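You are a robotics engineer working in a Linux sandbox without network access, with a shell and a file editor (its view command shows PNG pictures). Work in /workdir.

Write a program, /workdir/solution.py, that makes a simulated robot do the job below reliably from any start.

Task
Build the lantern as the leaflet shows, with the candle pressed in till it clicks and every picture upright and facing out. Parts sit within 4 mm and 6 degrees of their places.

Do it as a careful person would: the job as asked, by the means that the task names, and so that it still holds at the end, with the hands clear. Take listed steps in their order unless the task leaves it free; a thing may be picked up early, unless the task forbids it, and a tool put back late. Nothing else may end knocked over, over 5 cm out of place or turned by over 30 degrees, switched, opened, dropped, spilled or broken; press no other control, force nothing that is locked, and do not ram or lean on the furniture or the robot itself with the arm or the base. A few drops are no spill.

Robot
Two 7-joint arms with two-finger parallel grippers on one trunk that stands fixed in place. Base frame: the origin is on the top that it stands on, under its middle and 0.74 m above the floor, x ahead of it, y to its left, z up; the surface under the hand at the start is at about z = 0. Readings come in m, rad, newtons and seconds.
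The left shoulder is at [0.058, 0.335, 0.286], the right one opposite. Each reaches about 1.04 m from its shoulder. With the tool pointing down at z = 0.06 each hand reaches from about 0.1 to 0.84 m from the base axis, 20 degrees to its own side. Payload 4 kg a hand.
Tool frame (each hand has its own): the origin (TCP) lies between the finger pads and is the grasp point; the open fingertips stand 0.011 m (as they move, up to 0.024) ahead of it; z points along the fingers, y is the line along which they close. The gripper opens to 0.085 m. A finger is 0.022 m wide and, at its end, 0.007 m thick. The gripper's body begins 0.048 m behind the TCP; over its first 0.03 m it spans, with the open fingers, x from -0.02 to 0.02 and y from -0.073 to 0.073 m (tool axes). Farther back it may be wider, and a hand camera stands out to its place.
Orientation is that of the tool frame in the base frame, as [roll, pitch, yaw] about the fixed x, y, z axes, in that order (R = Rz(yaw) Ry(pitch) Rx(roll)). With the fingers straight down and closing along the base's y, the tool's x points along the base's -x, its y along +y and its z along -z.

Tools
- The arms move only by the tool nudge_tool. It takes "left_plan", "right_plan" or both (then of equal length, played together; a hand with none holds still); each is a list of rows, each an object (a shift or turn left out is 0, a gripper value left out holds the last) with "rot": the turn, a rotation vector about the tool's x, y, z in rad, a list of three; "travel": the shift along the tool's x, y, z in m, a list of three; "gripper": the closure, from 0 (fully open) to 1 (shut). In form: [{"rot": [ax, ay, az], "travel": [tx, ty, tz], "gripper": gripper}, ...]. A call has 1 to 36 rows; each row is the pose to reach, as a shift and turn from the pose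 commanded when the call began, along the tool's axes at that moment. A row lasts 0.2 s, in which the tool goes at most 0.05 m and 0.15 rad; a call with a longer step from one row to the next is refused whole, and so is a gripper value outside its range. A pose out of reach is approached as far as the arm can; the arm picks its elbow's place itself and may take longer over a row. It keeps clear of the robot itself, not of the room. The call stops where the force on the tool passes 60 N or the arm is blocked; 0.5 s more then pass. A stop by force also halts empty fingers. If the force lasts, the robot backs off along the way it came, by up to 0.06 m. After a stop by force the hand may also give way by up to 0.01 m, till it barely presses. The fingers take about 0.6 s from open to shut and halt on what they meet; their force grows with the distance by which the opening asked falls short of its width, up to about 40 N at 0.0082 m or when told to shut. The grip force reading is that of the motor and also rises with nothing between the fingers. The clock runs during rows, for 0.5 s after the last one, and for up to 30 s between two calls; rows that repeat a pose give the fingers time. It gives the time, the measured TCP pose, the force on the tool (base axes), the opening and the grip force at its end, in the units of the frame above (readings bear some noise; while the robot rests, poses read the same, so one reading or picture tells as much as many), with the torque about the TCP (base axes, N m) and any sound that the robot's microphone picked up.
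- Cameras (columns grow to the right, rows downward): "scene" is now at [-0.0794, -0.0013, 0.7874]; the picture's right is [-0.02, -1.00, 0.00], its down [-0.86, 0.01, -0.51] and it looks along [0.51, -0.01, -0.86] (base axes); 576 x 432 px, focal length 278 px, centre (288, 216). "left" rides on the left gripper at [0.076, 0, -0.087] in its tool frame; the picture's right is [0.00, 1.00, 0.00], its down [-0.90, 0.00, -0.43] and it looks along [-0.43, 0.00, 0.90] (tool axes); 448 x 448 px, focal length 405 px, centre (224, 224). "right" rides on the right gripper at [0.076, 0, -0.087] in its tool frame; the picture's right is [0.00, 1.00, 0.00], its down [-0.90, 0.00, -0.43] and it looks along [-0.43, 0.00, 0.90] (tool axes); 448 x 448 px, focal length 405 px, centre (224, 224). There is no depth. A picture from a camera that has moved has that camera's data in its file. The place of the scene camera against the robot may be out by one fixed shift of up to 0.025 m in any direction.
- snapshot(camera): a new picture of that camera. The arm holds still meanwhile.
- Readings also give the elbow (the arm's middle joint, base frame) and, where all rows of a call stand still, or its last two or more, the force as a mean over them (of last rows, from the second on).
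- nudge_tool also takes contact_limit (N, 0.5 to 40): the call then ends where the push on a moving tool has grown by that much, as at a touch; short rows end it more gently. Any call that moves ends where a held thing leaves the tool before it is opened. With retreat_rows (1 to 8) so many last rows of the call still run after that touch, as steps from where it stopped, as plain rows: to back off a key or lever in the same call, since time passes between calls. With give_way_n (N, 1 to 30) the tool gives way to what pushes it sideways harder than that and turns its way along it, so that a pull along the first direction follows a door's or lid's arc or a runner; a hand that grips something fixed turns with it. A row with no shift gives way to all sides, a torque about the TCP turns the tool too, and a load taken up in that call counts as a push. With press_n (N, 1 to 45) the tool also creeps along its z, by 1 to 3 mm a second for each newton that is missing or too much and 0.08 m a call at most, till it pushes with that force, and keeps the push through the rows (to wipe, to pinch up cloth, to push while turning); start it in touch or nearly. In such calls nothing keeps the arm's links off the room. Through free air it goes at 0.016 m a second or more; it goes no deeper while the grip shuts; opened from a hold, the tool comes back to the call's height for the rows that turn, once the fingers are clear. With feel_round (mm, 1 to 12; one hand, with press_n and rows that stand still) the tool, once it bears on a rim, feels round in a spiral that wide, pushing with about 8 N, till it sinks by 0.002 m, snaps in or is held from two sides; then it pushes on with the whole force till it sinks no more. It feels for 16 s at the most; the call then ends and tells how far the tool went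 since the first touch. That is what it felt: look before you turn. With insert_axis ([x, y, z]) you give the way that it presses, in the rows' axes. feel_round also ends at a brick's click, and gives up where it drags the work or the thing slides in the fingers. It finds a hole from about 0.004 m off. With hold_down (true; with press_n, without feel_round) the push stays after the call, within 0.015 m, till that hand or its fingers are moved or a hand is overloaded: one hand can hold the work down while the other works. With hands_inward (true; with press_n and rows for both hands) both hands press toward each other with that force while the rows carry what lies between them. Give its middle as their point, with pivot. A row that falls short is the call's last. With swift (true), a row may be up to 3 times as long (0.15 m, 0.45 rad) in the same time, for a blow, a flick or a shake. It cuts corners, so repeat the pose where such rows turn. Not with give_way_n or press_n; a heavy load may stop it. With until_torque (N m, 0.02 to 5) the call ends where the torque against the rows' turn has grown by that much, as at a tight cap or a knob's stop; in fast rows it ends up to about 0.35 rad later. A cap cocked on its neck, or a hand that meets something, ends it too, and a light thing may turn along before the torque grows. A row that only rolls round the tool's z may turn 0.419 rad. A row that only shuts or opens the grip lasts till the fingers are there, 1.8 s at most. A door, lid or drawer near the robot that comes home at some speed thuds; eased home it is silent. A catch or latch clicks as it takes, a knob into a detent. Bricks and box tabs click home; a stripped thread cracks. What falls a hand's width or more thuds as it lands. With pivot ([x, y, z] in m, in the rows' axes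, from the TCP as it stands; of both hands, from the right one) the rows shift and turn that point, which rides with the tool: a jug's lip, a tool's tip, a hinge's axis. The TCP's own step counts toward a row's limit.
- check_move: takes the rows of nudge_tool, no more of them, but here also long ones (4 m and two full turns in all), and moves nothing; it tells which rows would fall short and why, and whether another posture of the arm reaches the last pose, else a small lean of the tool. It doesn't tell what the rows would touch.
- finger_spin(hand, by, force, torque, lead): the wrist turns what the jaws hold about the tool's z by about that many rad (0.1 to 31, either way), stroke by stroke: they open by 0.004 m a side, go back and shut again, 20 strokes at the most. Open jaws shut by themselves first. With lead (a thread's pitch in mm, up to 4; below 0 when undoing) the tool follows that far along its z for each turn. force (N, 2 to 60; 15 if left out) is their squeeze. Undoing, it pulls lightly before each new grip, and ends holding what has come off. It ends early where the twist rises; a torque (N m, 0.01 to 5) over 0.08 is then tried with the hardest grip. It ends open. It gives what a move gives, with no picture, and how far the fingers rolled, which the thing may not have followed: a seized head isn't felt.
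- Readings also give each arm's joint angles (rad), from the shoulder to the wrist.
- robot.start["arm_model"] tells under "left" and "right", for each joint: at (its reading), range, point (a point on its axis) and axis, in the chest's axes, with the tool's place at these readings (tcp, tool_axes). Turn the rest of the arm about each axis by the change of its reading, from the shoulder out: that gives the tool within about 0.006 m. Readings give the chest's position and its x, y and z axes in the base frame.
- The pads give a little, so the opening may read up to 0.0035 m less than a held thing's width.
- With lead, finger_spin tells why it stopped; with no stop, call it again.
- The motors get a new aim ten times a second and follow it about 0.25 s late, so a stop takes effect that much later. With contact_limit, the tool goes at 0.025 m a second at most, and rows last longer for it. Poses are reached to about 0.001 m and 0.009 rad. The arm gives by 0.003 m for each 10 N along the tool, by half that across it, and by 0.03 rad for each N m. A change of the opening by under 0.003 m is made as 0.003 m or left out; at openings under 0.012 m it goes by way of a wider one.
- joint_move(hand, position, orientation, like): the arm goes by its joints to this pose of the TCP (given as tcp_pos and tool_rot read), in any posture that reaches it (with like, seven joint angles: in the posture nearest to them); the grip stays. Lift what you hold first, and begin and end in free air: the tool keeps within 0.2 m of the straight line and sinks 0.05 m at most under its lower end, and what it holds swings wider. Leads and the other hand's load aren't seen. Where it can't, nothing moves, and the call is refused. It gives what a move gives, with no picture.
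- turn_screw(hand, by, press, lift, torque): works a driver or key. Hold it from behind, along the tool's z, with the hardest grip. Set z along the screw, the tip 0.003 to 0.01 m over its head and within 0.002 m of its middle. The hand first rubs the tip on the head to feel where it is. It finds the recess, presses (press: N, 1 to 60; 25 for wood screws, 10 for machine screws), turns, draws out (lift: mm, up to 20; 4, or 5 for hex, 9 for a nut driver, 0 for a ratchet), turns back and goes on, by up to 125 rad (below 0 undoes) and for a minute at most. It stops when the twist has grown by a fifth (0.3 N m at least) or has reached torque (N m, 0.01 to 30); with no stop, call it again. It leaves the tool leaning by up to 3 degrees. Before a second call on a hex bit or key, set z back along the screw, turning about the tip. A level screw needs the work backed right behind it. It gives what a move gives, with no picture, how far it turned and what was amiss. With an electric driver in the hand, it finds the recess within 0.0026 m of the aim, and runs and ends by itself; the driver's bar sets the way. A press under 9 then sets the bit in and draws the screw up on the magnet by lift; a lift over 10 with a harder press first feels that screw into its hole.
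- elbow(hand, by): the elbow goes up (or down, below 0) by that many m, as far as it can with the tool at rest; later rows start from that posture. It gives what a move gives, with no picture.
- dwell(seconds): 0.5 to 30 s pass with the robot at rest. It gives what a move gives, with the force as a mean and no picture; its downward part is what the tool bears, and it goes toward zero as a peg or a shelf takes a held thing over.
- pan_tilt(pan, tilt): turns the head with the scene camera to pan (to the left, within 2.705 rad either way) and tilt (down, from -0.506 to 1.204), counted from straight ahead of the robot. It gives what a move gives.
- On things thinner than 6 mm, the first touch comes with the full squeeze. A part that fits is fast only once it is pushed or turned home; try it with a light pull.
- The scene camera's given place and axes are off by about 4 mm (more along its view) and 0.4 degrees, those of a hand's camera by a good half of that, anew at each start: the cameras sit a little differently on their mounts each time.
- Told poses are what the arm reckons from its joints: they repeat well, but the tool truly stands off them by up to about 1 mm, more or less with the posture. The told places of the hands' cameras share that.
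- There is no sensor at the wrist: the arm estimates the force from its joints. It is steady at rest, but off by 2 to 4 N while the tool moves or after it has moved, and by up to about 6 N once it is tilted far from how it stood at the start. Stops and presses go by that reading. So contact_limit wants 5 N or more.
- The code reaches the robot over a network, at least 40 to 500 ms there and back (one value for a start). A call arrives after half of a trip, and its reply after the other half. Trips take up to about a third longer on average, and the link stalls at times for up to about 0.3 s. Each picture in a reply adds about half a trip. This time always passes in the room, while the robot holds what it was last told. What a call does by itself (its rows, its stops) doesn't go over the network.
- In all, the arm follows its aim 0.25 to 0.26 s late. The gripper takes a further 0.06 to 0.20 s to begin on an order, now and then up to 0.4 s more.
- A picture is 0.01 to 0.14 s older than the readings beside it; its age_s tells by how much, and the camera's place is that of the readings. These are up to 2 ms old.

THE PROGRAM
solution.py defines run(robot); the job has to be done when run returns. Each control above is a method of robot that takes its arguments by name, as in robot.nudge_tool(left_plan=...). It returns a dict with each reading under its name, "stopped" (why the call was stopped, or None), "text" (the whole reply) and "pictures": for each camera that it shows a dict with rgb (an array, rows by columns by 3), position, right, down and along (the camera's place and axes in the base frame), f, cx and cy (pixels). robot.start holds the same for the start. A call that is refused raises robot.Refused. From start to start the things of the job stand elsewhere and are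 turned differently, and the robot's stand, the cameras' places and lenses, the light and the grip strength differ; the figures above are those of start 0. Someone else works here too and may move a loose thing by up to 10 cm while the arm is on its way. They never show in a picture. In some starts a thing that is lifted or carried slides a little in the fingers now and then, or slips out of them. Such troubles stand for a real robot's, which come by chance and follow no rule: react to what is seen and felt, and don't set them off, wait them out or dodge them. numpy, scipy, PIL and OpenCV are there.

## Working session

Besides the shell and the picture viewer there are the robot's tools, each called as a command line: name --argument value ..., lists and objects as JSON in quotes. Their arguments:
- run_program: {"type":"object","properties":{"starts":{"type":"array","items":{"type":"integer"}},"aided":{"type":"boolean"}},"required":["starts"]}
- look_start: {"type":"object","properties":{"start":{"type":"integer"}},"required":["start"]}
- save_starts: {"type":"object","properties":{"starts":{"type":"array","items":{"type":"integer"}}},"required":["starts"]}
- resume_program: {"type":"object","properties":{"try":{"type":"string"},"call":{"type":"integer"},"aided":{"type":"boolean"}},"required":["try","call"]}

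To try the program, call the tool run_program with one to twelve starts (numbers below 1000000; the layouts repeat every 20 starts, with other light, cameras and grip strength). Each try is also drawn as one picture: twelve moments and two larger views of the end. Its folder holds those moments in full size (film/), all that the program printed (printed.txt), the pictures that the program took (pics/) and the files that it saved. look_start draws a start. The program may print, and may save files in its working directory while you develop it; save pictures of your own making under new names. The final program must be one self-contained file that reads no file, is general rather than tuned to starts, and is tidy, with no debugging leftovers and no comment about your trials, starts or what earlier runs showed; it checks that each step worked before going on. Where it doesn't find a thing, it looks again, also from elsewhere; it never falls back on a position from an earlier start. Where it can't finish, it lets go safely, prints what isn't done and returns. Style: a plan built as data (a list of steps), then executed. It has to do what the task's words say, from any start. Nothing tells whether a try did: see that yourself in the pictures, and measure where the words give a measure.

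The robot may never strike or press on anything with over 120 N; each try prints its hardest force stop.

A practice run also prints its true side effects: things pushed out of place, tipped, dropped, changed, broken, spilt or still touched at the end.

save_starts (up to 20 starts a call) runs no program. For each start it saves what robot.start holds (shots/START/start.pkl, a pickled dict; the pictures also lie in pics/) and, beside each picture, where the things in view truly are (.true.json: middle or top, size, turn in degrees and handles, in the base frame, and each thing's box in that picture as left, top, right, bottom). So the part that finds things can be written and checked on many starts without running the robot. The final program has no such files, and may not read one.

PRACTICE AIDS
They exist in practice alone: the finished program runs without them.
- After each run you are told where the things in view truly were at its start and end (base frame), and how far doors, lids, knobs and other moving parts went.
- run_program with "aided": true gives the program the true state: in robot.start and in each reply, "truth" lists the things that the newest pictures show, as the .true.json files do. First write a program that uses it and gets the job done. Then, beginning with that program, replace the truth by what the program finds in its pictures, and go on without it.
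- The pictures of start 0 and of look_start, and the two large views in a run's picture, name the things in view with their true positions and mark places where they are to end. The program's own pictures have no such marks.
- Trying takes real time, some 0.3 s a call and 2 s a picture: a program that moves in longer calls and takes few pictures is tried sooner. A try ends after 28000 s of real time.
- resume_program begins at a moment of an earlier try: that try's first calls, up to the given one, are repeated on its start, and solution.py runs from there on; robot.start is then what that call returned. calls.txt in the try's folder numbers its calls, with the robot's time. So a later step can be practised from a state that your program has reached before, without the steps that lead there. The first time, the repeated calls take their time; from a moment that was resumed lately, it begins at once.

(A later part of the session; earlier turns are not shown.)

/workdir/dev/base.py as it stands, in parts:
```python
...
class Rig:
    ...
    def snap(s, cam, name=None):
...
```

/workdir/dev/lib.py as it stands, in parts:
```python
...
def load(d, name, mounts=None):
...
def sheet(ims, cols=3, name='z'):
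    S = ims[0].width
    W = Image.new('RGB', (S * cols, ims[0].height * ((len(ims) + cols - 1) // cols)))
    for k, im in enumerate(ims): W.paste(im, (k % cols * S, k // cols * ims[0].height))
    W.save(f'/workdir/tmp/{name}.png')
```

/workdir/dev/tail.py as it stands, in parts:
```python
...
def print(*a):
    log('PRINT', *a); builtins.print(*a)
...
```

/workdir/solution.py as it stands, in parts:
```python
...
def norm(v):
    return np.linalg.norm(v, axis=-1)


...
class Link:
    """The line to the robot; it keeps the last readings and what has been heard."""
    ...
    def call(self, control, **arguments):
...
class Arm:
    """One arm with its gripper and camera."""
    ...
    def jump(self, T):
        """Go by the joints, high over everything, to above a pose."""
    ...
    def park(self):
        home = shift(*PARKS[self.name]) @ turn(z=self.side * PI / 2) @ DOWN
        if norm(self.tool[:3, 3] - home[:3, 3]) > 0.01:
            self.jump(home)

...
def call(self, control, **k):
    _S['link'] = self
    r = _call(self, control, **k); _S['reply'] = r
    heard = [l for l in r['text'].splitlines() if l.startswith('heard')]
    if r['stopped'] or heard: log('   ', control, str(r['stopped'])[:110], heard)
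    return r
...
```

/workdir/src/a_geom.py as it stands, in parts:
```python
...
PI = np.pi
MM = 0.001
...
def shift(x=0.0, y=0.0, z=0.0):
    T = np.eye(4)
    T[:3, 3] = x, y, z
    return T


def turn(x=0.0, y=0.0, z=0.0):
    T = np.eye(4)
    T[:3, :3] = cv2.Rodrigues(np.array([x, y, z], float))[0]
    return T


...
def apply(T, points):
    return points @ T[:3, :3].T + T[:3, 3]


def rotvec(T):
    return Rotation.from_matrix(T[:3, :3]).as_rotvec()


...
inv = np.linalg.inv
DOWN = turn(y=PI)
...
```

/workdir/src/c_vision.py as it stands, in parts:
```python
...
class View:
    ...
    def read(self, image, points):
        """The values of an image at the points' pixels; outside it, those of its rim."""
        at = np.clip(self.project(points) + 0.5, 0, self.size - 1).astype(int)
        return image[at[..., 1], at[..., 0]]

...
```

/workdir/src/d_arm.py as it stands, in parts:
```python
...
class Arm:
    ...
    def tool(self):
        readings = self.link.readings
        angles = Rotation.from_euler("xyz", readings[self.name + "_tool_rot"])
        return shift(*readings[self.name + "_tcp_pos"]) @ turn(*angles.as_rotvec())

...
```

View /workdir/tmp/z.png

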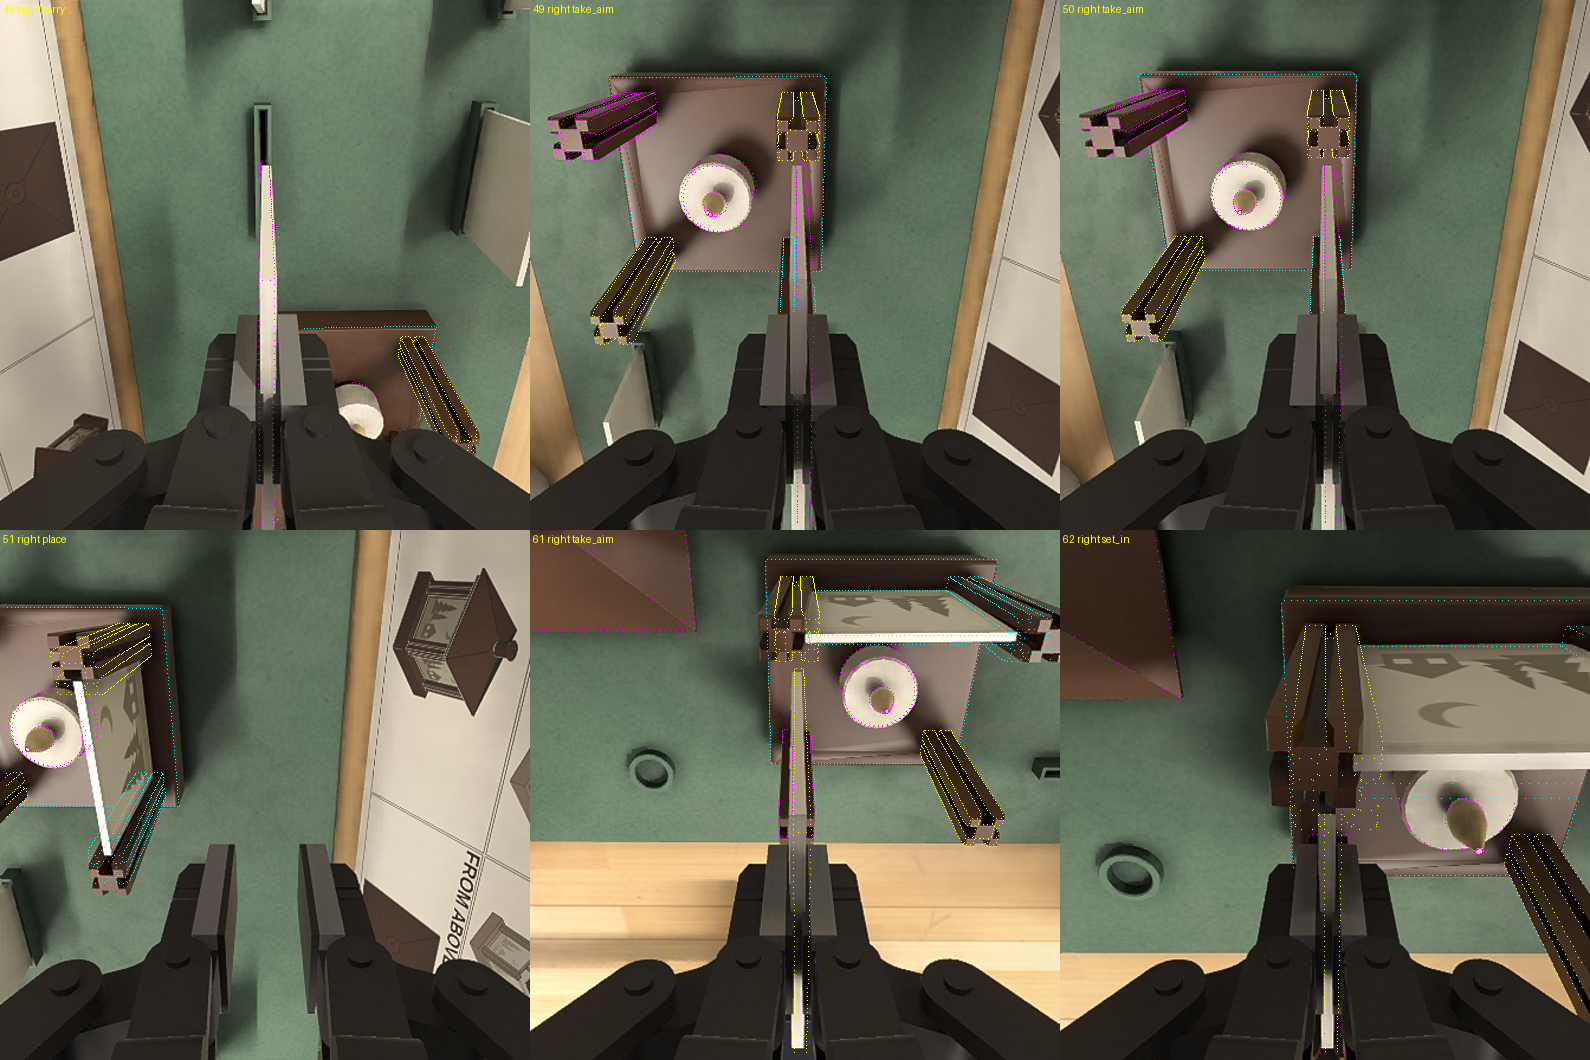

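```bash
cd /workdir; awk '$2>405 && $2<435' runs/009_start5/calls.txt; python - <<'EOF'
exec(open('/workdir/dev/lib.py').read())
for n in ('049', '050'):
    v = load('/workdir/runs/009_start5', n); print(v.tool[:3, 3] * 1000, rotvec(inv(turn(z=-PI / 2) @ DOWN) @ v.tool) * 1000)
    for k, T in v.reply['things']:
        if k in ('base', 'panel'): print(k, T[:3, 3] * 1000, rotvec(T))
EOF
```

```text
186 406.3 s nudge_tool
187 408.3 s nudge_tool
188 408.6 s snapshot
189 413.2 s nudge_tool
190 415.4 s nudge_tool
191 415.7 s snapshot
192 417.1 s nudge_tool
193 417.4 s snapshot
194 419.4 s nudge_tool
195 421.2 s nudge_tool
196 427.2 s nudge_tool
197 429.1 s nudge_tool
198 430.8 s nudge_tool
199 432.2 s nudge_tool
200 433.6 s nudge_tool
201 433.9 s snapshot
[327.  -38.7 219.9] [-1.587  2.004 -5.202]
base [284.637 -39.524   8.   ] [0.    0.    0.003]
panel [327.124 -38.596 141.671] [ 0.001 -0.002  0.005]
[325.9 -39.7 220. ] [-1.59   2.002 -2.202]
base [283.897 -39.2     8.   ] [0.    0.    0.001]
panel [326.024 -39.596 141.771] [ 0.001 -0.002  0.002]
```

```bash
cd /workdir; cat > dev/x1.py <<'EOF'

import pickle
np.set_printoptions(precision=2, suppress=True, linewidth=200)
def run(robot):
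    f = open('log.txt', 'w')
    def show(tag, r):
        T = shift(*r['right_tcp_pos']) @ turn(*Rotation.from_euler('xyz', r['right_tool_rot']).as_rotvec())
        foot = apply(T, np.array([0, 0, 0.078]))
        print(tag, round(r['time_s'], 1), 'tcp', T[:3, 3] * 1000, 'rot', rotvec(T @ inv(turn(z=-PI / 2) @ DOWN)) * 1000, 'foot', foot * 1000, r['right_wrist_force'], np.array(r['right_joint angles']) * 1000, str(r.get('stopped'))[:200], file=f, flush=True)
    show('start', robot.start)
    print(robot.start.get('text'), file=f)
    for k, d in enumerate([3, 3, 4, 6, 10, 20, 20, 15]):
        r = robot.nudge_tool(right_plan=[{'travel': [0, 0, z * MM]} for z in np.linspace(0, d, int(d / 4) + 2)[1:]], contact_limit=12)
        show(f'down {d}', r)
        if k in (1, 3, 5, 7): robot.snapshot(camera='right')
EOF
cat src/a_geom.py dev/x1.py > solution.py
```

```text
(no output)
```

resume_program --try "009_start5" --call 195

```text
start 5: the program ran to its end; ended at 435 s after 12 calls; force stops 0; side effects: lantern panel3 is still touched; picture: runs/010_start5/film.png
truly, at the start (base frame, m): grooved post middle [0.225, 0.225, 0.062], turned -90.0 degrees; grooved post middle [0.225, 0.3, 0.062], turned -90.0 degrees; grooved post middle [0.345, 0.225, 0.062], turned -90.0 degrees; grooved post middle [0.345, 0.3, 0.062], turned -90.0 degrees; picture panel middle [0.216, -0.2, 0.052], turned -90.0 degrees; picture panel middle [0.216, -0.325, 0.052], turned -90.0 degrees; picture panel middle [0.346, -0.2, 0.052], turned -90.0 degrees; picture panel middle [0.346, -0.325, 0.052], turned -90.0 degrees; lantern roof middle [0.365, 0.12, 0.042], turned -90.0 degrees; electric candle middle [0.21, 0.1, 0.035], turned -90.0 degrees;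 lantern leaflet middle [0.559, -0.098, 0.133], turned -90.0 degrees; lantern base middle [0.285, -0.04, 0.025], turned -90.0 degrees; lantern kit board middle [0.295, -0.04, 0.013], turned -90.0 degrees
truly, at the end (base frame, m): grooved post middle [0.243, -0.082, 0.07], turned -90.0 degrees; grooved post middle [0.243, 0.002, 0.07], turned -180.0 degrees; grooved post middle [0.326, -0.082, 0.07], turned -180.0 degrees; grooved post middle [0.326, 0.002, 0.07], turned 180.0 degrees; picture panel middle [0.217, -0.2, 0.052], turned -90.0 degrees; picture panel middle [0.217, -0.325, 0.052], turned -90.0 degrees; picture panel middle [0.326, -0.039, 0.089], turned 90.0 degrees; picture panel middle [0.347, -0.325, 0.052], turned -90.0 degrees; lantern roof middle [0.365, 0.12, 0.042], turned -90.0 degrees; electric candle middle [0.285, -0.04, 0.061], turned -90.0 degrees; lantern base middle [0.285, -0.04, 0.025], turned -90.0 degrees; lantern kit board middle [0.295, -0.04, 0.013], turned -90.0 degrees; lantern leaflet middle [0.559, -0.098, 0.133], turned -90.0 degrees
```

```bash
cd /workdir; cat runs/010_start5/log.txt | cut -c1-330; ls runs/010_start5/pics | tail -8
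```

```text
start 421.2 tcp [327.  -38.1 204.2] rot [ 2.   -1.59  1.2 ] foot [327.12 -37.94 126.2 ] [-1.7, 1.3, -0.5] [ 377.  386. -607. 1815.  257. 1018.  489.] None
time_s: 421.2
left_tcp_pos: [0.3796, 0.2599, 0.2998]
left_tool_rot: [-3.141, -0.003, -1.569]
left_wrist_force: [0.9, -0.1, -0.8]
left_ft_torque: [-0.22, 0.12, -0.03]
left_grip_width: 0.0851
left_grasp_force: 0.2
left_joint angles: [0.278, 0.065, 0.073, 1.819, -0.007, 1.258, 1.367]
left_elbow: [0.0881, 0.328, 0.706]
right_tcp_pos: [0.327, -0.0381, 0.2042]
right_tool_rot: [3.14, -0.002, 1.572]
right_wrist_force: [-1.7, 1.3, -0.5]
right_ft_torque: [0.0, -0.08, 0.09]
right_grip_width: 0.0029
right_grasp_force: 25.7
right_joint angles: [0.377, 0.386, -0.607, 1.815, 0.257, 1.018, 0.489]
right_elbow: [0.206, -0.2791, 0.677]
right joints allow a turn about the tool's z of: [5.061, -3.491]
chest position: [0.0, 0.0, 0.2857]
chest axes: [[1.0, 0.0, 0.0], [0.0, 1.0, 0.0], [0.0, 0.0, 1.0]]
head pan, tilt: [-0.002, 1.052]
down 3 422.9 tcp [327.  -38.3 201.1] rot [ 2.   -1.59  1.2 ] foot [327.12 -38.14 123.1 ] [-1.0, 1.4, -1.3] [ 379.  389. -606. 1820.  260. 1009.  485.] None
down 3 424.0 tcp [326.2 -37.9 198.5] rot [ 2.   -1.59  1.2 ] foot [326.32 -37.74 120.5 ] [-0.5, 1.5, -1.3] [ 382.  393. -604. 1827.  264. 1000.  480.] None
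down 4 425.7 tcp [325.9 -38.3 194.1] rot [ 0.   -1.59  1.2 ] foot [326.02 -38.3  116.1 ] [-0.3, 1.8, -0.6] [ 384.  400. -600. 1834.  267.  988.  476.] None
down 6 426.9 tcp [326.1 -38.4 188.2] rot [ 2.   -1.59  1.2 ] foot [326.22 -38.24 110.2 ] [0.4, 2.8, -0.7] [ 387.  408. -597. 1845.  274.  970.  469.] None
down 10 428.7 tcp [326.5 -38.3 178.6] rot [ 2.   -1.59  1.2 ] foot [326.62 -38.14 100.6 ] [1.5, 1.5, -0.9] [ 396.  422. -590. 1861.  288.  941.  459.] None
down 20 430.8 tcp [326.5 -38.6 158.1] rot [ 2.   -1.59  1.2 ] foot [326.62 -38.44  80.1 ] [2.6, 1.2, 0.5] [ 412.  454. -571. 1892.  314.  883.  436.] None
down 20 433.3 tcp [326.5 -38.4 138.1] rot [ 0.   -1.59  1.2 ] foot [326.62 -38.4   60.1 ] [1.7, -1.4, -0.4] [ 429.  489. -550. 1920.  342.  824.  410.] None
down 15 434.9 tcp [325.8 -38.4 123.2] rot [ 2.   -3.59  1.2 ] foot [326.08 -38.24  45.2 ] [1.0, -0.4, 0.5] [ 447.  513. -532. 1941.  365.  780.  387.] None
231_right.json
231_right.png
234_right.json
234_right.png
237_right.json
237_right.png
240_right.json
240_right.png
```

```bash
cd /workdir; python - <<'EOF'
s = open('dev/x1.py').read()
i = s.index("    print(robot.start.get('text')")
s = s[:i] + '''    def snap():
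        r = robot.snapshot(camera='right')
        print('    ', [(o['name'][-5:], np.round(np.array(o['centre']) * 1000).tolist(), o['tilt']) for o in r['truth'] if o['centre'][0] > 0.3 and abs(o['centre'][1] + 0.04) < 0.06 and 'board' not in o['name']], file=f, flush=True)
    snap()
    r = robot.nudge_tool(right_plan=[{'travel': [0, 0, z]} for z in np.linspace(0, 0.0998, 26)[1:]], contact_limit=12); show('plunge', r); snap()
    r = robot.nudge_tool(right_plan=[{'gripper': 0.8}]); show('open', r); snap()
    r = robot.nudge_tool(right_plan=[{'travel': [0, 0, -z]} for z in np.linspace(0, 0.03, 5)[1:]]); show('up', r); snap()
'''
open('dev/x1.py', 'w').write(s)
EOF
cat src/a_geom.py dev/x1.py > solution.py
```

```text
(no output)
```

resume_program --try "009_start5" --call 195 --aided true

```text
start 5: the program ran to its end; ended at 433 s after 7 calls; force stops 0; side effects: none; picture: runs/011_start5/film.png
truly, at the start (base frame, m): grooved post middle [0.225, 0.225, 0.062], turned -90.0 degrees; grooved post middle [0.225, 0.3, 0.062], turned -90.0 degrees; grooved post middle [0.345, 0.225, 0.062], turned -90.0 degrees; grooved post middle [0.345, 0.3, 0.062], turned -90.0 degrees; picture panel middle [0.216, -0.2, 0.052], turned -90.0 degrees; picture panel middle [0.216, -0.325, 0.052], turned -90.0 degrees; picture panel middle [0.346, -0.2, 0.052], turned -90.0 degrees; picture panel middle [0.346, -0.325, 0.052], turned -90.0 degrees; lantern roof middle [0.365, 0.12, 0.042], turned -90.0 degrees; electric candle middle [0.21, 0.1, 0.035], turned -90.0 degrees; lantern leaflet middle [0.559, -0.098, 0.133], turned -90.0 degrees; lantern base middle [0.285, -0.04, 0.025], turned -90.0 degrees; lantern kit board middle [0.295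, -0.04, 0.013], turned -90.0 degrees
truly, at the end (base frame, m): grooved post middle [0.243, -0.082, 0.07], turned -90.0 degrees; grooved post middle [0.243, 0.002, 0.07], turned -180.0 degrees; grooved post middle [0.327, -0.085, 0.071], turned 179.0 degrees; grooved post middle [0.327, 0.005, 0.071], turned 180.0 degrees; picture panel middle [0.217, -0.2, 0.052], turned -90.0 degrees; picture panel middle [0.217, -0.325, 0.052], turned -90.0 degrees; picture panel middle [0.328, -0.038, 0.078], turned 90.0 degrees; picture panel middle [0.347, -0.325, 0.052], turned -90.0 degrees; lantern roof middle [0.365, 0.12, 0.042], turned -90.0 degrees; electric candle middle [0.285, -0.04, 0.061], turned -90.0 degrees; lantern base middle [0.285, -0.04, 0.025], turned -90.0 degrees; lantern kit board middle [0.295, -0.04, 0.013], turned -90.0 degrees; lantern leaflet middle [0.559, -0.098, 0.133], turned -90.0 degrees
```

```bash
cd /workdir; cat runs/011_start5/log.txt | cut -c1-400; ls runs/011_start5/pics | tail -8
```

```text
start 421.2 tcp [327.  -38.1 204.2] rot [ 2.   -1.59  1.2 ] foot [327.12 -37.94 126.2 ] [-1.7, 1.3, -0.5] [ 377.  386. -607. 1815.  257. 1018.  489.] None
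     [(' post', [327.0, -82.0, 70.0], 0), (' post', [327.0, 2.0, 70.0], 0), ('panel', [327.0, -39.0, 170.0], 0), ('aflet', [559.0, -98.0, 133.0], 0)]
plunge 427.6 tcp [327.5 -37.7 112.4] rot [ 1.   -1.59  3.2 ] foot [327.62 -37.62  34.4 ] [0.7, 2.9, 1.7] [ 456.  536. -520. 1948.  380.  752.  377.] stopped in row 25 (right hand): the force on the tool changed by as much as was asked; the commanded pose now lies on the row's line, as far along as the tool got
     [(' post', [327.0, -85.0, 71.0], 4), (' post', [327.0, 6.0, 71.0], 4), ('panel', [328.0, -38.0, 78.0], 0), ('aflet', [559.0, -98.0, 133.0], 0)]
open 430.0 tcp [326.4 -38.3 112.4] rot [ 1.   -1.59  3.2 ] foot [326.52 -38.22  34.4 ] [0.4, 2.5, 0.8] [ 456.  534. -520. 1951.  380.  750.  377.] None
     [(' post', [327.0, -85.0, 71.0], 4), (' post', [327.0, 5.0, 71.0], 4), ('panel', [328.0, -38.0, 78.0], 0), ('aflet', [559.0, -98.0, 133.0], 0)]
up 432.0 tcp [326.2 -38.3 142.5] rot [ 1.   -1.59  3.2 ] foot [326.32 -38.22  64.5 ] [0.8, 2.1, 0.2] [ 426.  480. -555. 1916.  335.  834.  417.] None
     [(' post', [327.0, -85.0, 71.0], 4), (' post', [327.0, 5.0, 71.0], 4), ('panel', [328.0, -38.0, 78.0], 0), ('aflet', [559.0, -98.0, 133.0], 0)]
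230_right.json
230_right.png
232_right.json
232_right.png
234_right.json
234_right.png
236_right.json
236_right.png
```

```bash
cd /workdir; cat > dev/x2.py <<'EOF'

np.set_printoptions(precision=1, suppress=True, linewidth=200)
def run(robot):
    f = open('log.txt', 'w')
    link = Link(robot); arm = Arm(link, 'right'); Arm(link, 'left').park()
    cmd = [None]
    def err():
        T = arm.tool; p = np.array([0, 0, 0.078])
        return f"{(apply(T, p) - apply(cmd[0], p)) * 1000}"
    def go(way, touch=None, step=0.004, hold=0):
        n = int(norm(np.array(way)) / step) + 1
        t = cmd[0][:3, :3].T @ np.array(way)
        rows = [{'travel': (t * s).tolist()} for s in np.arange(1, n + 1) / n]
        link.call('nudge_tool', right_plan=rows + rows[-1:] * hold, **({'contact_limit': touch} if touch else {}))
        cmd[0] = shift(*way) @ cmd[0]
    def settle(tag, ts=(1, 1, 3)):
        out = [err()]
        for t in ts:
            link.call('dwell', seconds=t); out.append(err())
        print(tag, *out, file=f, flush=True)
    for x, y, h in ((0.326, -0.039, -PI / 2), (0.335, 0.05, PI), (0.293, -0.14, PI / 2)):
        T = shift(x, y, 0.42) @ turn(z=h) @ DOWN
        arm.jump(T); cmd[0] = T; settle(f'jump {x} {y}')
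        go([0.03, 0.05, -0.03], step=0.03); go([-0.03, -0.05, 0], step=0.03); settle('arrive')
        go([0.001, 0, 0]); settle('x+1', (2,))
        go([0, 0.001, 0]); settle('y+1', (2,))
        go([-0.001, -0.001, 0]); settle('xy-1', (2,))
        go([0, 0, -0.014], 12); settle('down14')
        out = []
        for k in range(5): go([0, 0, -0.003], 12); out.append(err())
        print('steps', *out, file=f)
        go([0, 0, -0.04], 12); settle('down40')
        go([0, 0, 0.06]); go([0, 0, -0.02], 12, step=0.001); settle('slow20')
EOF
cat src/[a-d]_*.py dev/x2.py > solution.py
```

```text
(no output)
```

run_program --starts '[5]' --aided true

```text
start 5: the program ran to its end; ended at 231 s after 100 calls; force stops 0; side effects: none; picture: runs/012_start5/film.png
truly, at the start (base frame, m): grooved post middle [0.225, 0.225, 0.062], turned -90.0 degrees; grooved post middle [0.225, 0.3, 0.062], turned -90.0 degrees; grooved post middle [0.345, 0.225, 0.062], turned -90.0 degrees; grooved post middle [0.345, 0.3, 0.062], turned -90.0 degrees; picture panel middle [0.216, -0.2, 0.052], turned -90.0 degrees; picture panel middle [0.216, -0.325, 0.052], turned -90.0 degrees; picture panel middle [0.346, -0.2, 0.052], turned -90.0 degrees; picture panel middle [0.346, -0.325, 0.052], turned -90.0 degrees; lantern roof middle [0.365, 0.12, 0.042], turned -90.0 degrees; electric candle middle [0.21, 0.1, 0.035], turned -90.0 degrees; lantern leaflet middle [0.559, -0.098, 0.133], turned -90.0 degrees; lantern base middle [0.285, -0.04, 0.025], turned -90.0 degrees; lantern kit board middle [0.295, -0.04, 0.013], turned -90.0 degrees
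truly, at the end (base frame, m): grooved post middle [0.225, 0.225, 0.062], turned -90.0 degrees; grooved post middle [0.225, 0.3, 0.062], turned -90.0 degrees; grooved post middle [0.345, 0.225, 0.062], turned -90.0 degrees; grooved post middle [0.345, 0.3, 0.062], turned -90.0 degrees; picture panel middle [0.216, -0.2, 0.052], turned -90.0 degrees; picture panel middle [0.216, -0.325, 0.052], turned -90.0 degrees; picture panel middle [0.346, -0.2, 0.052], turned -90.0 degrees; picture panel middle [0.346, -0.325, 0.052], turned -90.0 degrees; lantern roof middle [0.365, 0.12, 0.042], turned -90.0 degrees; electric candle middle [0.21, 0.1, 0.035], turned -90.0 degrees; lantern base middle [0.285, -0.04, 0.025], turned -90.0 degrees; lantern kit board middle [0.295, -0.04, 0.013], turned -90.0 degrees; lantern leaflet middle [0.559, -0.098, 0.133], turned -90.0 degrees
```

```bash
cd /workdir; cat runs/012_start5/log.txt | cut -c1-400
```

```text
jump 0.326 -0.039 [ 0.1 -0.1 -0.5] [ 0.2 -0.1 -0.6] [ 0.2 -0.1 -0.6] [ 0.2 -0.  -0.6]
arrive [-0.4  0.2 -0.4] [-0.2  0.3 -0.2] [-0.2  0.3 -0.2] [-0.2  0.3 -0.2]
x+1 [-0.4  0.1 -0.3] [-0.5  0.1 -0.3]
y+1 [-0.1 -0.  -0.2] [-0.2 -0.5 -0.2]
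xy-1 [-0.2 -0.4 -0.4] [-0.2 -0.4 -0.3]
down14 [ 0.  -0.2 -0.3] [-0.1 -0.3  0. ] [-0.1 -0.3  0. ] [-0.1 -0.3  0. ]
steps [ 0.1 -0.5  0.1] [-0.1 -0.2 -0.7] [-0.1 -0.   0.7] [-0.3 -0.1 -0.2] [-0.2 -0.1 -0.2]
down40 [ 0.5 -0.1  0. ] [ 0.5 -0.   0.3] [ 0.5 -0.   0.3] [ 0.5 -0.   0.3]
slow20 [ 0.2 -0.3 -0.1] [ 0.2 -0.2  0.1] [ 0.2 -0.2  0.1] [ 0.2 -0.2  0.1]
jump 0.335 0.05 [ 0.1  0.3 -0.1] [0.1 0.2 0.1] [0.1 0.2 0.1] [0.1 0.2 0.1]
arrive [ 0.2  0.1 -0.3] [ 0.3  0.2 -0.3] [ 0.3  0.2 -0.3] [ 0.3  0.2 -0.3]
x+1 [ 0.3  0.1 -0.1] [ 0.3  0.1 -0.2]
y+1 [ 0.3  0.1 -0.1] [ 0.3  0.1 -0.1]
xy-1 [ 0.1 -0.1 -0.6] [ 0.1 -0.1 -0.6]
down14 [0.3 0.4 0.1] [0.3 0.3 0.2] [0.3 0.3 0.2] [0.3 0.3 0.2]
steps [ 0.3  0.  -0.2] [ 0.2  0.3 -0.2] [0.6 0.7 0. ] [ 0.2  0.1 -0.1] [ 0.3  0.1 -0.3]
down40 [ 0.1  0.4 -0.2] [0.1 0.5 0.1] [0.1 0.5 0.1] [0.1 0.5 0.1]
slow20 [-0.2 -0.2  0. ] [-0.1  0.   0.2] [-0.1  0.   0.2] [-0.1  0.   0.2]
jump 0.293 -0.14 [ 0.3 -0.2  0.4] [ 0.4 -0.1  0.2] [ 0.4 -0.1  0.2] [ 0.4 -0.1  0.2]
arrive [-0.3 -0.  -0.2] [-0.1 -0.2 -0.1] [-0.1 -0.2 -0.1] [-0.1 -0.2 -0.1]
x+1 [ 0.2 -0.5 -0.2] [ 0.1 -0.5 -0.1]
y+1 [ 0.1 -0.4 -0.4] [ 0.2 -0.5 -0.4]
xy-1 [ 0.3 -0.2 -0.4] [ 0.3 -0.2 -0.5]
down14 [ 0.2  0.1 -0.1] [0.1 0.  0.1] [0.1 0.  0.1] [0.1 0.  0.1]
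steps [ 0.1 -0.5 -0.4] [-0.  -0.2  0.2] [ 0.3 -0.1  0. ] [ 0.1 -0.1 -0.4] [ 0.1 -0.2  0.2]
down40 [0.3 0.1 0.1] [0.2 0.1 0.3] [0.3 0.1 0.3] [0.2 0.1 0.3]
slow20 [ 0.2 -0.2 -0.5] [ 0.3 -0.2 -0.3] [ 0.3 -0.1 -0.3] [ 0.3 -0.1 -0.3]
```

```bash
cd /workdir; cat > dev/x3.py <<'EOF'

np.set_printoptions(precision=1, suppress=True, linewidth=200)
def run(robot):
    f = open('log.txt', 'w')
    R = (turn(z=-PI / 2) @ DOWN)[:3, :3]
    def go(way, touch=None, step=0.004):
        n = int(norm(np.array(way)) * MM / step) + 1
        t = R.T @ np.array(way) * MM
        return robot.nudge_tool(right_plan=[{'travel': (t * s).tolist()} for s in np.arange(1, n + 1) / n], **({'contact_limit': touch} if touch else {}))
    def state():
        r = robot.snapshot(camera='right')
        return [(o['name'][-5:], *np.round(np.array(o['centre']) * 1000).astype(int).tolist(), o['tilt']) for o in r['truth'] if o['centre'][0] > 0.3 and abs(o['centre'][1] + 0.04) < 0.06 and o['name'][-4:] in ('post', 'anel')]
    go([0, 0, 6]); at = np.zeros(2)
    for off in [(0, -1.2), (0.7, -1.2), (-0.7, -1.2), (1.4, -1.2), (-1.4, -1.2), (0.4, 0), (0.4, -2.4), (0.4, 0.8), (0.4, -3.2), (2.1, -1.2), (-2.1, -1.2), (0, 0)]:
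        go([*(off - at), 0]); at = np.array(off)
        r = go([0, 0, -30], 12); s1 = state()
        z = r['right_tcp_pos'][2] * 1000
        r2 = go([0, 0, 210.2 - z])
        print(off, np.array(r['right_tcp_pos']) * 1000, r['right_wrist_force'], bool(r['stopped']), s1, '| after', [s[-1] for s in state()], file=f, flush=True)
EOF
cat src/a_geom.py dev/x3.py > solution.py
```

```text
(no output)
```

resume_program --try "009_start5" --call 195 --aided true

```text
start 5: the program ran to its end; ended at 505 s after 61 calls; force stops 0; side effects: lantern panel3 is still touched; picture: runs/013_start5/film.png
truly, at the start (base frame, m): grooved post middle [0.225, 0.225, 0.062], turned -90.0 degrees; grooved post middle [0.225, 0.3, 0.062], turned -90.0 degrees; grooved post middle [0.345, 0.225, 0.062], turned -90.0 degrees; grooved post middle [0.345, 0.3, 0.062], turned -90.0 degrees; picture panel middle [0.216, -0.2, 0.052], turned -90.0 degrees; picture panel middle [0.216, -0.325, 0.052], turned -90.0 degrees; picture panel middle [0.346, -0.2, 0.052], turned -90.0 degrees; picture panel middle [0.346, -0.325, 0.052], turned -90.0 degrees; lantern roof middle [0.365, 0.12, 0.042], turned -90.0 degrees; electric candle middle [0.21, 0.1, 0.035], turned -90.0 degrees; lantern leaflet middle [0.559, -0.098, 0.133], turned -90.0 degrees; lantern base middle [0.285, -0.04, 0.025], turned -90.0 degrees; lantern kit board middle [0.295, -0.04, 0.013], turned -90.0 degrees
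truly, at the end (base frame, m): grooved post middle [0.243, -0.082, 0.07], turned -90.0 degrees; grooved post middle [0.243, 0.002, 0.07], turned -180.0 degrees; grooved post middle [0.327, -0.082, 0.07], turned 180.0 degrees; grooved post middle [0.327, 0.002, 0.07], turned 180.0 degrees; picture panel middle [0.217, -0.2, 0.052], turned -90.0 degrees; picture panel middle [0.217, -0.325, 0.052], turned -90.0 degrees; picture panel middle [0.327, -0.039, 0.176], turned 90.0 degrees; picture panel middle [0.347, -0.325, 0.052], turned -90.0 degrees; lantern roof middle [0.365, 0.12, 0.042], turned -90.0 degrees; electric candle middle [0.285, -0.04, 0.061], turned -90.0 degrees; lantern base middle [0.285, -0.04, 0.025], turned -90.0 degrees; lantern kit board middle [0.295, -0.04, 0.013], turned -90.0 degrees; lantern leaflet middle [0.559, -0.098, 0.133], turned -90.0 degrees
```

```bash
cd /workdir; cat runs/013_start5/log.txt | cut -c1-400; python - <<'EOF'
exec(open('/workdir/dev/lib.py').read())
fs = sorted(glob.glob('/workdir/runs/013_start5/pics/*right.png'))[-24::2]
sheet([Image.open(f).crop((144, 60, 304, 280)).resize((320, 440), Image.BICUBIC) for f in fs], 6)
EOF
```

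```text
(0, -1.2) [326.3 -39.4 179.5] [-0.3, 1.0, 0.6] False [(' post', 327, -82, 70, 0), (' post', 327, 2, 70, 0), ('panel', 326, -40, 145, 0)] | after [0, 0, 0]
(0.7, -1.2) [326.9 -39.4 180.6] [1.0, -1.1, -0.5] False [(' post', 327, -82, 70, 0), (' post', 327, 2, 70, 0), ('panel', 327, -40, 147, 0)] | after [0, 0, 0]
(-0.7, -1.2) [326.  -39.4 180.5] [3.1, 0.7, 1.2] False [(' post', 327, -82, 70, 0), (' post', 327, 2, 70, 0), ('panel', 326, -40, 146, 0)] | after [0, 0, 0]
(1.4, -1.2) [327.5 -39.  180.1] [1.7, -0.4, -2.1] False [(' post', 327, -82, 70, 0), (' post', 327, 2, 70, 0), ('panel', 328, -40, 146, 0)] | after [0, 0, 0]
(-1.4, -1.2) [324.9 -39.5 179.8] [1.1, -0.2, -0.7] False [(' post', 326, -82, 70, 1), (' post', 326, 2, 70, 1), ('panel', 325, -40, 146, 0)] | after [1, 1, 0]
(0.4, 0) [326.9 -38.2 180.1] [1.0, 1.2, -2.5] False [(' post', 327, -82, 70, 0), (' post', 327, 2, 70, 0), ('panel', 327, -39, 146, 0)] | after [0, 0, 0]
(0.4, -2.4) [326.7 -41.  180.5] [0.0, 0.5, 1.7] False [(' post', 327, -82, 70, 1), (' post', 327, 2, 70, 0), ('panel', 327, -41, 146, 0)] | after [0, 0, 0]
(0.4, 0.8) [326.8 -37.9 180.4] [1.7, -0.3, -1.9] False [(' post', 327, -82, 70, 0), (' post', 327, 3, 70, 1), ('panel', 327, -38, 146, 0)] | after [0, 0, 0]
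(0.4, -3.2) [326.9 -41.6 179.6] [1.6, 0.7, -1.9] False [(' post', 327, -83, 70, 1), (' post', 327, 2, 70, 0), ('panel', 327, -42, 145, 0)] | after [1, 0, 0]
(2.1, -1.2) [328.1 -39.5 180.7] [2.1, -0.1, 0.6] False [(' post', 328, -82, 70, 1), (' post', 328, 2, 70, 1), ('panel', 329, -40, 146, 0)] | after [0, 0, 0]
(-2.1, -1.2) [324.8 -40.  180. ] [0.9, 1.3, -1.5] False [(' post', 326, -82, 70, 1), (' post', 327, 4, 70, 2), ('panel', 325, -40, 146, 0)] | after [0, 0, 0]
(0, 0) [326.9 -38.3 180.5] [4.2, -0.5, -0.8] False [(' post', 327, -82, 70, 0), (' post', 327, 2, 70, 0), ('panel', 327, -39, 146, 0)] | after [0, 0, 0]
```

View /workdir/tmp/z.png

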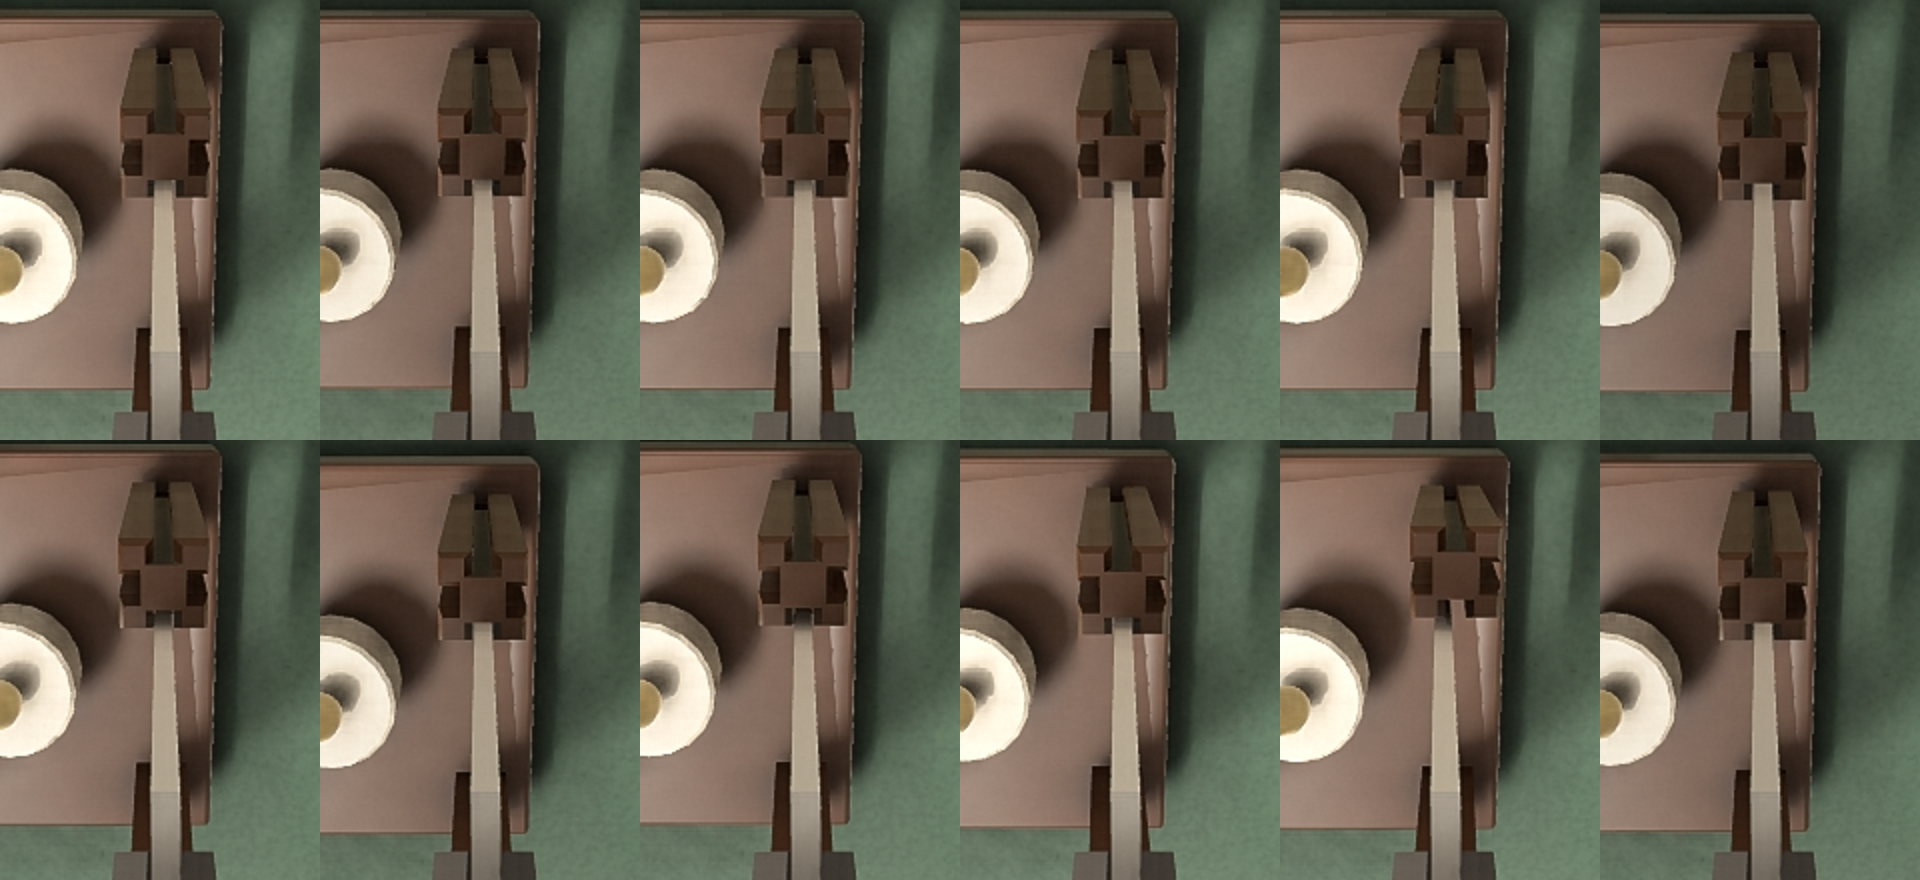

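```bash
cd /workdir; python - <<'EOF'
s = open('dev/x3.py').read()
i = s.index("    go([0, 0, 6]); at")
s = s[:i] + '''    def rep(tag, r): print(tag, np.array(r['right_tcp_pos']) * 1000, r['right_wrist_force'], bool(r['stopped']), [s[1:] for s in sorted(state())], file=f, flush=True)
    at = np.zeros(2)
    for off in [(0, 0), (0.5, -1.2), (0.5, 0.5), (-0.8, -1.2), (1.8, -1.2), (0.5, -3)]:
        go([*(off - at), 0]); at = np.array(off); z = 204.2
        for d in (62, 15, 10, 4, 9):
            r = go([0, 0, -d], 12); rep((off, d), r)
            z = r['right_tcp_pos'][2] * 1000 if r['stopped'] else z - d
        rep('up', go([0, 0, 204.2 - z]))
'''
open('dev/x4.py', 'w').write(s)
EOF
cat src/a_geom.py dev/x4.py > solution.py
```

```text
(no output)
```

resume_program --try "009_start5" --call 195 --aided true

```text
start 5: the program ran to its end; ended at 536 s after 78 calls; force stops 0; side effects: lantern panel3 is still touched; picture: runs/014_start5/film.png
truly, at the start (base frame, m): grooved post middle [0.225, 0.225, 0.062], turned -90.0 degrees; grooved post middle [0.225, 0.3, 0.062], turned -90.0 degrees; grooved post middle [0.345, 0.225, 0.062], turned -90.0 degrees; grooved post middle [0.345, 0.3, 0.062], turned -90.0 degrees; picture panel middle [0.216, -0.2, 0.052], turned -90.0 degrees; picture panel middle [0.216, -0.325, 0.052], turned -90.0 degrees; picture panel middle [0.346, -0.2, 0.052], turned -90.0 degrees; picture panel middle [0.346, -0.325, 0.052], turned -90.0 degrees; lantern roof middle [0.365, 0.12, 0.042], turned -90.0 degrees; electric candle middle [0.21, 0.1, 0.035], turned -90.0 degrees; lantern leaflet middle [0.559, -0.098, 0.133], turned -90.0 degrees; lantern base middle [0.285, -0.04, 0.025], turned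 -90.0 degrees; lantern kit board middle [0.295, -0.04, 0.013], turned -90.0 degrees
truly, at the end (base frame, m): grooved post middle [0.243, -0.082, 0.07], turned -90.0 degrees; grooved post middle [0.243, 0.002, 0.07], turned -180.0 degrees; grooved post middle [0.327, -0.082, 0.07], turned 180.0 degrees; grooved post middle [0.327, 0.002, 0.07], turned 180.0 degrees; picture panel middle [0.217, -0.2, 0.052], turned -90.0 degrees; picture panel middle [0.217, -0.325, 0.052], turned -90.0 degrees; picture panel middle [0.327, -0.041, 0.17], turned 90.0 degrees; picture panel middle [0.347, -0.325, 0.052], turned -90.0 degrees; lantern roof middle [0.365, 0.12, 0.042], turned -90.0 degrees; electric candle middle [0.285, -0.04, 0.061], turned -90.0 degrees; lantern base middle [0.285, -0.04, 0.025], turned -90.0 degrees; lantern kit board middle [0.295, -0.04, 0.013], turned -90.0 degrees; lantern leaflet middle [0.559, -0.098, 0.133], turned -90.0 degrees
```

```bash
cd /workdir; cat runs/014_start5/log.txt | cut -c1-200
```

```text
((0, 0), 62) [326.6 -38.1 142.5] [0.6, 1.5, 0.5] False [(327, -82, 70, 0), (327, 3, 70, 0), (327, -39, 108, 0)]
((0, 0), 15) [326.2 -38.1 127.1] [1.3, 1.3, 0.2] False [(327, -82, 70, 0), (327, 3, 70, 1), (326, -38, 93, 0)]
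((0, 0), 10) [326.4 -38.1 117.2] [2.5, 0.1, 0.7] False [(327, -82, 70, 0), (327, 4, 70, 2), (326, -38, 83, 0)]
((0, 0), 4) [326.7 -38.1 112.9] [3.4, -1.1, -0.2] False [(327, -82, 70, 0), (327, 4, 70, 2), (327, -39, 79, 0)]
((0, 0), 9) [326.9 -38.1 112.2] [2.4, -1.6, 1.0] True [(327, -82, 70, 0), (327, 4, 70, 2), (327, -39, 78, 0)]
up [326.5 -38.  204.4] [3.2, 0.3, -0.2] False [(327, -82, 70, 0), (327, 2, 70, 0), (327, -39, 170, 0)]
((0.5, -1.2), 62) [326.9 -39.6 142.1] [2.1, -1.5, -0.8] False [(327, -82, 70, 0), (327, 2, 70, 0), (327, -40, 108, 0)]
((0.5, -1.2), 15) [326.9 -39.5 127.1] [1.3, 1.0, -1.0] False [(327, -82, 70, 0), (327, 2, 70, 0), (327, -40, 93, 0)]
((0.5, -1.2), 10) [327.1 -39.  117.3] [0.9, 1.1, -1.4] False [(327, -82, 70, 0), (327, 2, 70, 0), (327, -39, 83, 0)]
((0.5, -1.2), 4) [327.2 -39.  112.8] [0.5, 0.7, -0.8] False [(327, -82, 70, 0), (327, 2, 70, 0), (327, -40, 79, 0)]
((0.5, -1.2), 9) [327.3 -38.9 112.4] [-0.1, 0.6, -0.5] True [(327, -82, 70, 1), (327, 2, 70, 0), (327, -39, 78, 0)]
up [326.5 -39.4 204. ] [2.4, 0.7, -3.9] False [(327, -82, 70, 0), (327, 2, 70, 0), (327, -40, 170, 0)]
((0.5, 0.5), 62) [327.2 -37.8 142.1] [3.4, 0.6, -0.9] False [(327, -82, 70, 0), (327, 3, 70, 1), (327, -38, 108, 0)]
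((0.5, 0.5), 15) [326.8 -37.8 127.3] [3.2, 0.2, -0.4] False [(327, -82, 70, 0), (327, 4, 70, 2), (327, -38, 93, 0)]
((0.5, 0.5), 10) [327.3 -37.9 117. ] [2.2, -0.2, -1.2] False [(327, -82, 70, 0), (327, 4, 70, 2), (327, -38, 83, 0)]
((0.5, 0.5), 4) [327.5 -38.  113.2] [2.4, -0.5, -0.6] False [(327, -82, 70, 0), (327, 4, 70, 2), (327, -38, 79, 0)]
((0.5, 0.5), 9) [327.4 -38.1 112.3] [2.5, -1.3, -0.6] True [(327, -81, 70, 1), (327, 4, 70, 2), (328, -39, 78, 0)]
up [326.6 -38.  204.1] [1.4, -0.8, -2.1] False [(327, -81, 70, 0), (327, 3, 70, 0), (327, -38, 170, 0)]
((-0.8, -1.2), 62) [325.4 -39.4 142.1] [2.5, 0.3, -0.8] False [(326, -81, 70, 1), (326, 2, 70, 1), (325, -40, 108, 0)]
((-0.8, -1.2), 15) [325.6 -39.  127.1] [2.5, -0.4, -0.2] False [(326, -81, 70, 1), (326, 2, 70, 1), (326, -39, 93, 0)]
((-0.8, -1.2), 10) [326.  -39.5 117. ] [1.5, -0.8, -0.6] False [(327, -81, 70, 0), (327, 3, 70, 0), (326, -40, 83, 0)]
((-0.8, -1.2), 4) [325.8 -39.1 113.3] [2.8, -0.2, -1.2] False [(326, -81, 70, 0), (326, 2, 70, 1), (326, -40, 79, 0)]
((-0.8, -1.2), 9) [326.  -39.  112.3] [2.1, -0.4, 0.0] True [(327, -81, 70, 0), (327, 2, 70, 0), (326, -39, 78, 0)]
up [325.1 -39.4 204.1] [1.4, 1.2, -2.6] False [(327, -81, 70, 0), (327, 2, 70, 0), (325, -40, 170, 0)]
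((1.8, -1.2), 62) [327.8 -39.4 141.6] [1.8, 0.8, -0.8] False [(327, 2, 70, 1), (328, -82, 70, 1), (328, -40, 107, 0)]
((1.8, -1.2), 15) [327.6 -39.1 126.8] [0.0, -1.2, -1.5] False [(328, -81, 70, 1), (328, 2, 70, 1), (328, -39, 93, 0)]
((1.8, -1.2), 10) [327.9 -39.2 117.3] [-0.5, -1.1, -0.8] False [(328, -81, 70, 1), (328, 2, 70, 1), (328, -40, 83, 0)]
((1.8, -1.2), 4) [327.4 -39.5 113.2] [0.9, -0.6, -1.1] False [(328, -81, 70, 1), (328, 2, 70, 1), (328, -40, 79, 0)]
((1.8, -1.2), 9) [327.9 -39.6 112.4] [0.7, -1.2, -0.2] True [(328, -81, 70, 1), (328, 2, 70, 1), (328, -40, 78, 0)]
up [328.1 -39.7 204. ] [-0.3, 0.1, -2.4] False [(327, -82, 70, 0), (327, 2, 70, 0), (328, -40, 169, 0)]
((0.5, -3), 62) [327.2 -41.  141.9] [0.6, 1.2, -1.1] False [(327, -83, 70, 2), (327, 2, 70, 0), (327, -42, 108, 0)]
((0.5, -3), 15) [326.5 -40.7 126.5] [0.4, -0.5, -1.6] False [(327, -83, 70, 2), (327, 2, 70, 0), (326, -41, 93, 0)]
((0.5, -3), 10) [327.1 -40.6 117.6] [0.2, 1.0, -0.9] False [(327, -83, 70, 2), (327, 2, 70, 0), (327, -41, 83, 0)]
((0.5, -3), 4) [326.9 -40.7 112.8] [-1.0, 1.5, 0.1] False [(327, -83, 70, 2), (327, 2, 70, 0), (327, -41, 78, 0)]
((0.5, -3), 9) [327.2 -40.5 112.4] [-0.9, 0.5, 0.8] True [(327, -83, 70, 2), (327, 2, 70, 0), (327, -41, 78, 0)]
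up [326.8 -41.1 204.5] [0.2, 0.9, -1.5] False [(327, -82, 70, 0), (327, 2, 70, 0), (327, -41, 170, 0)]
```

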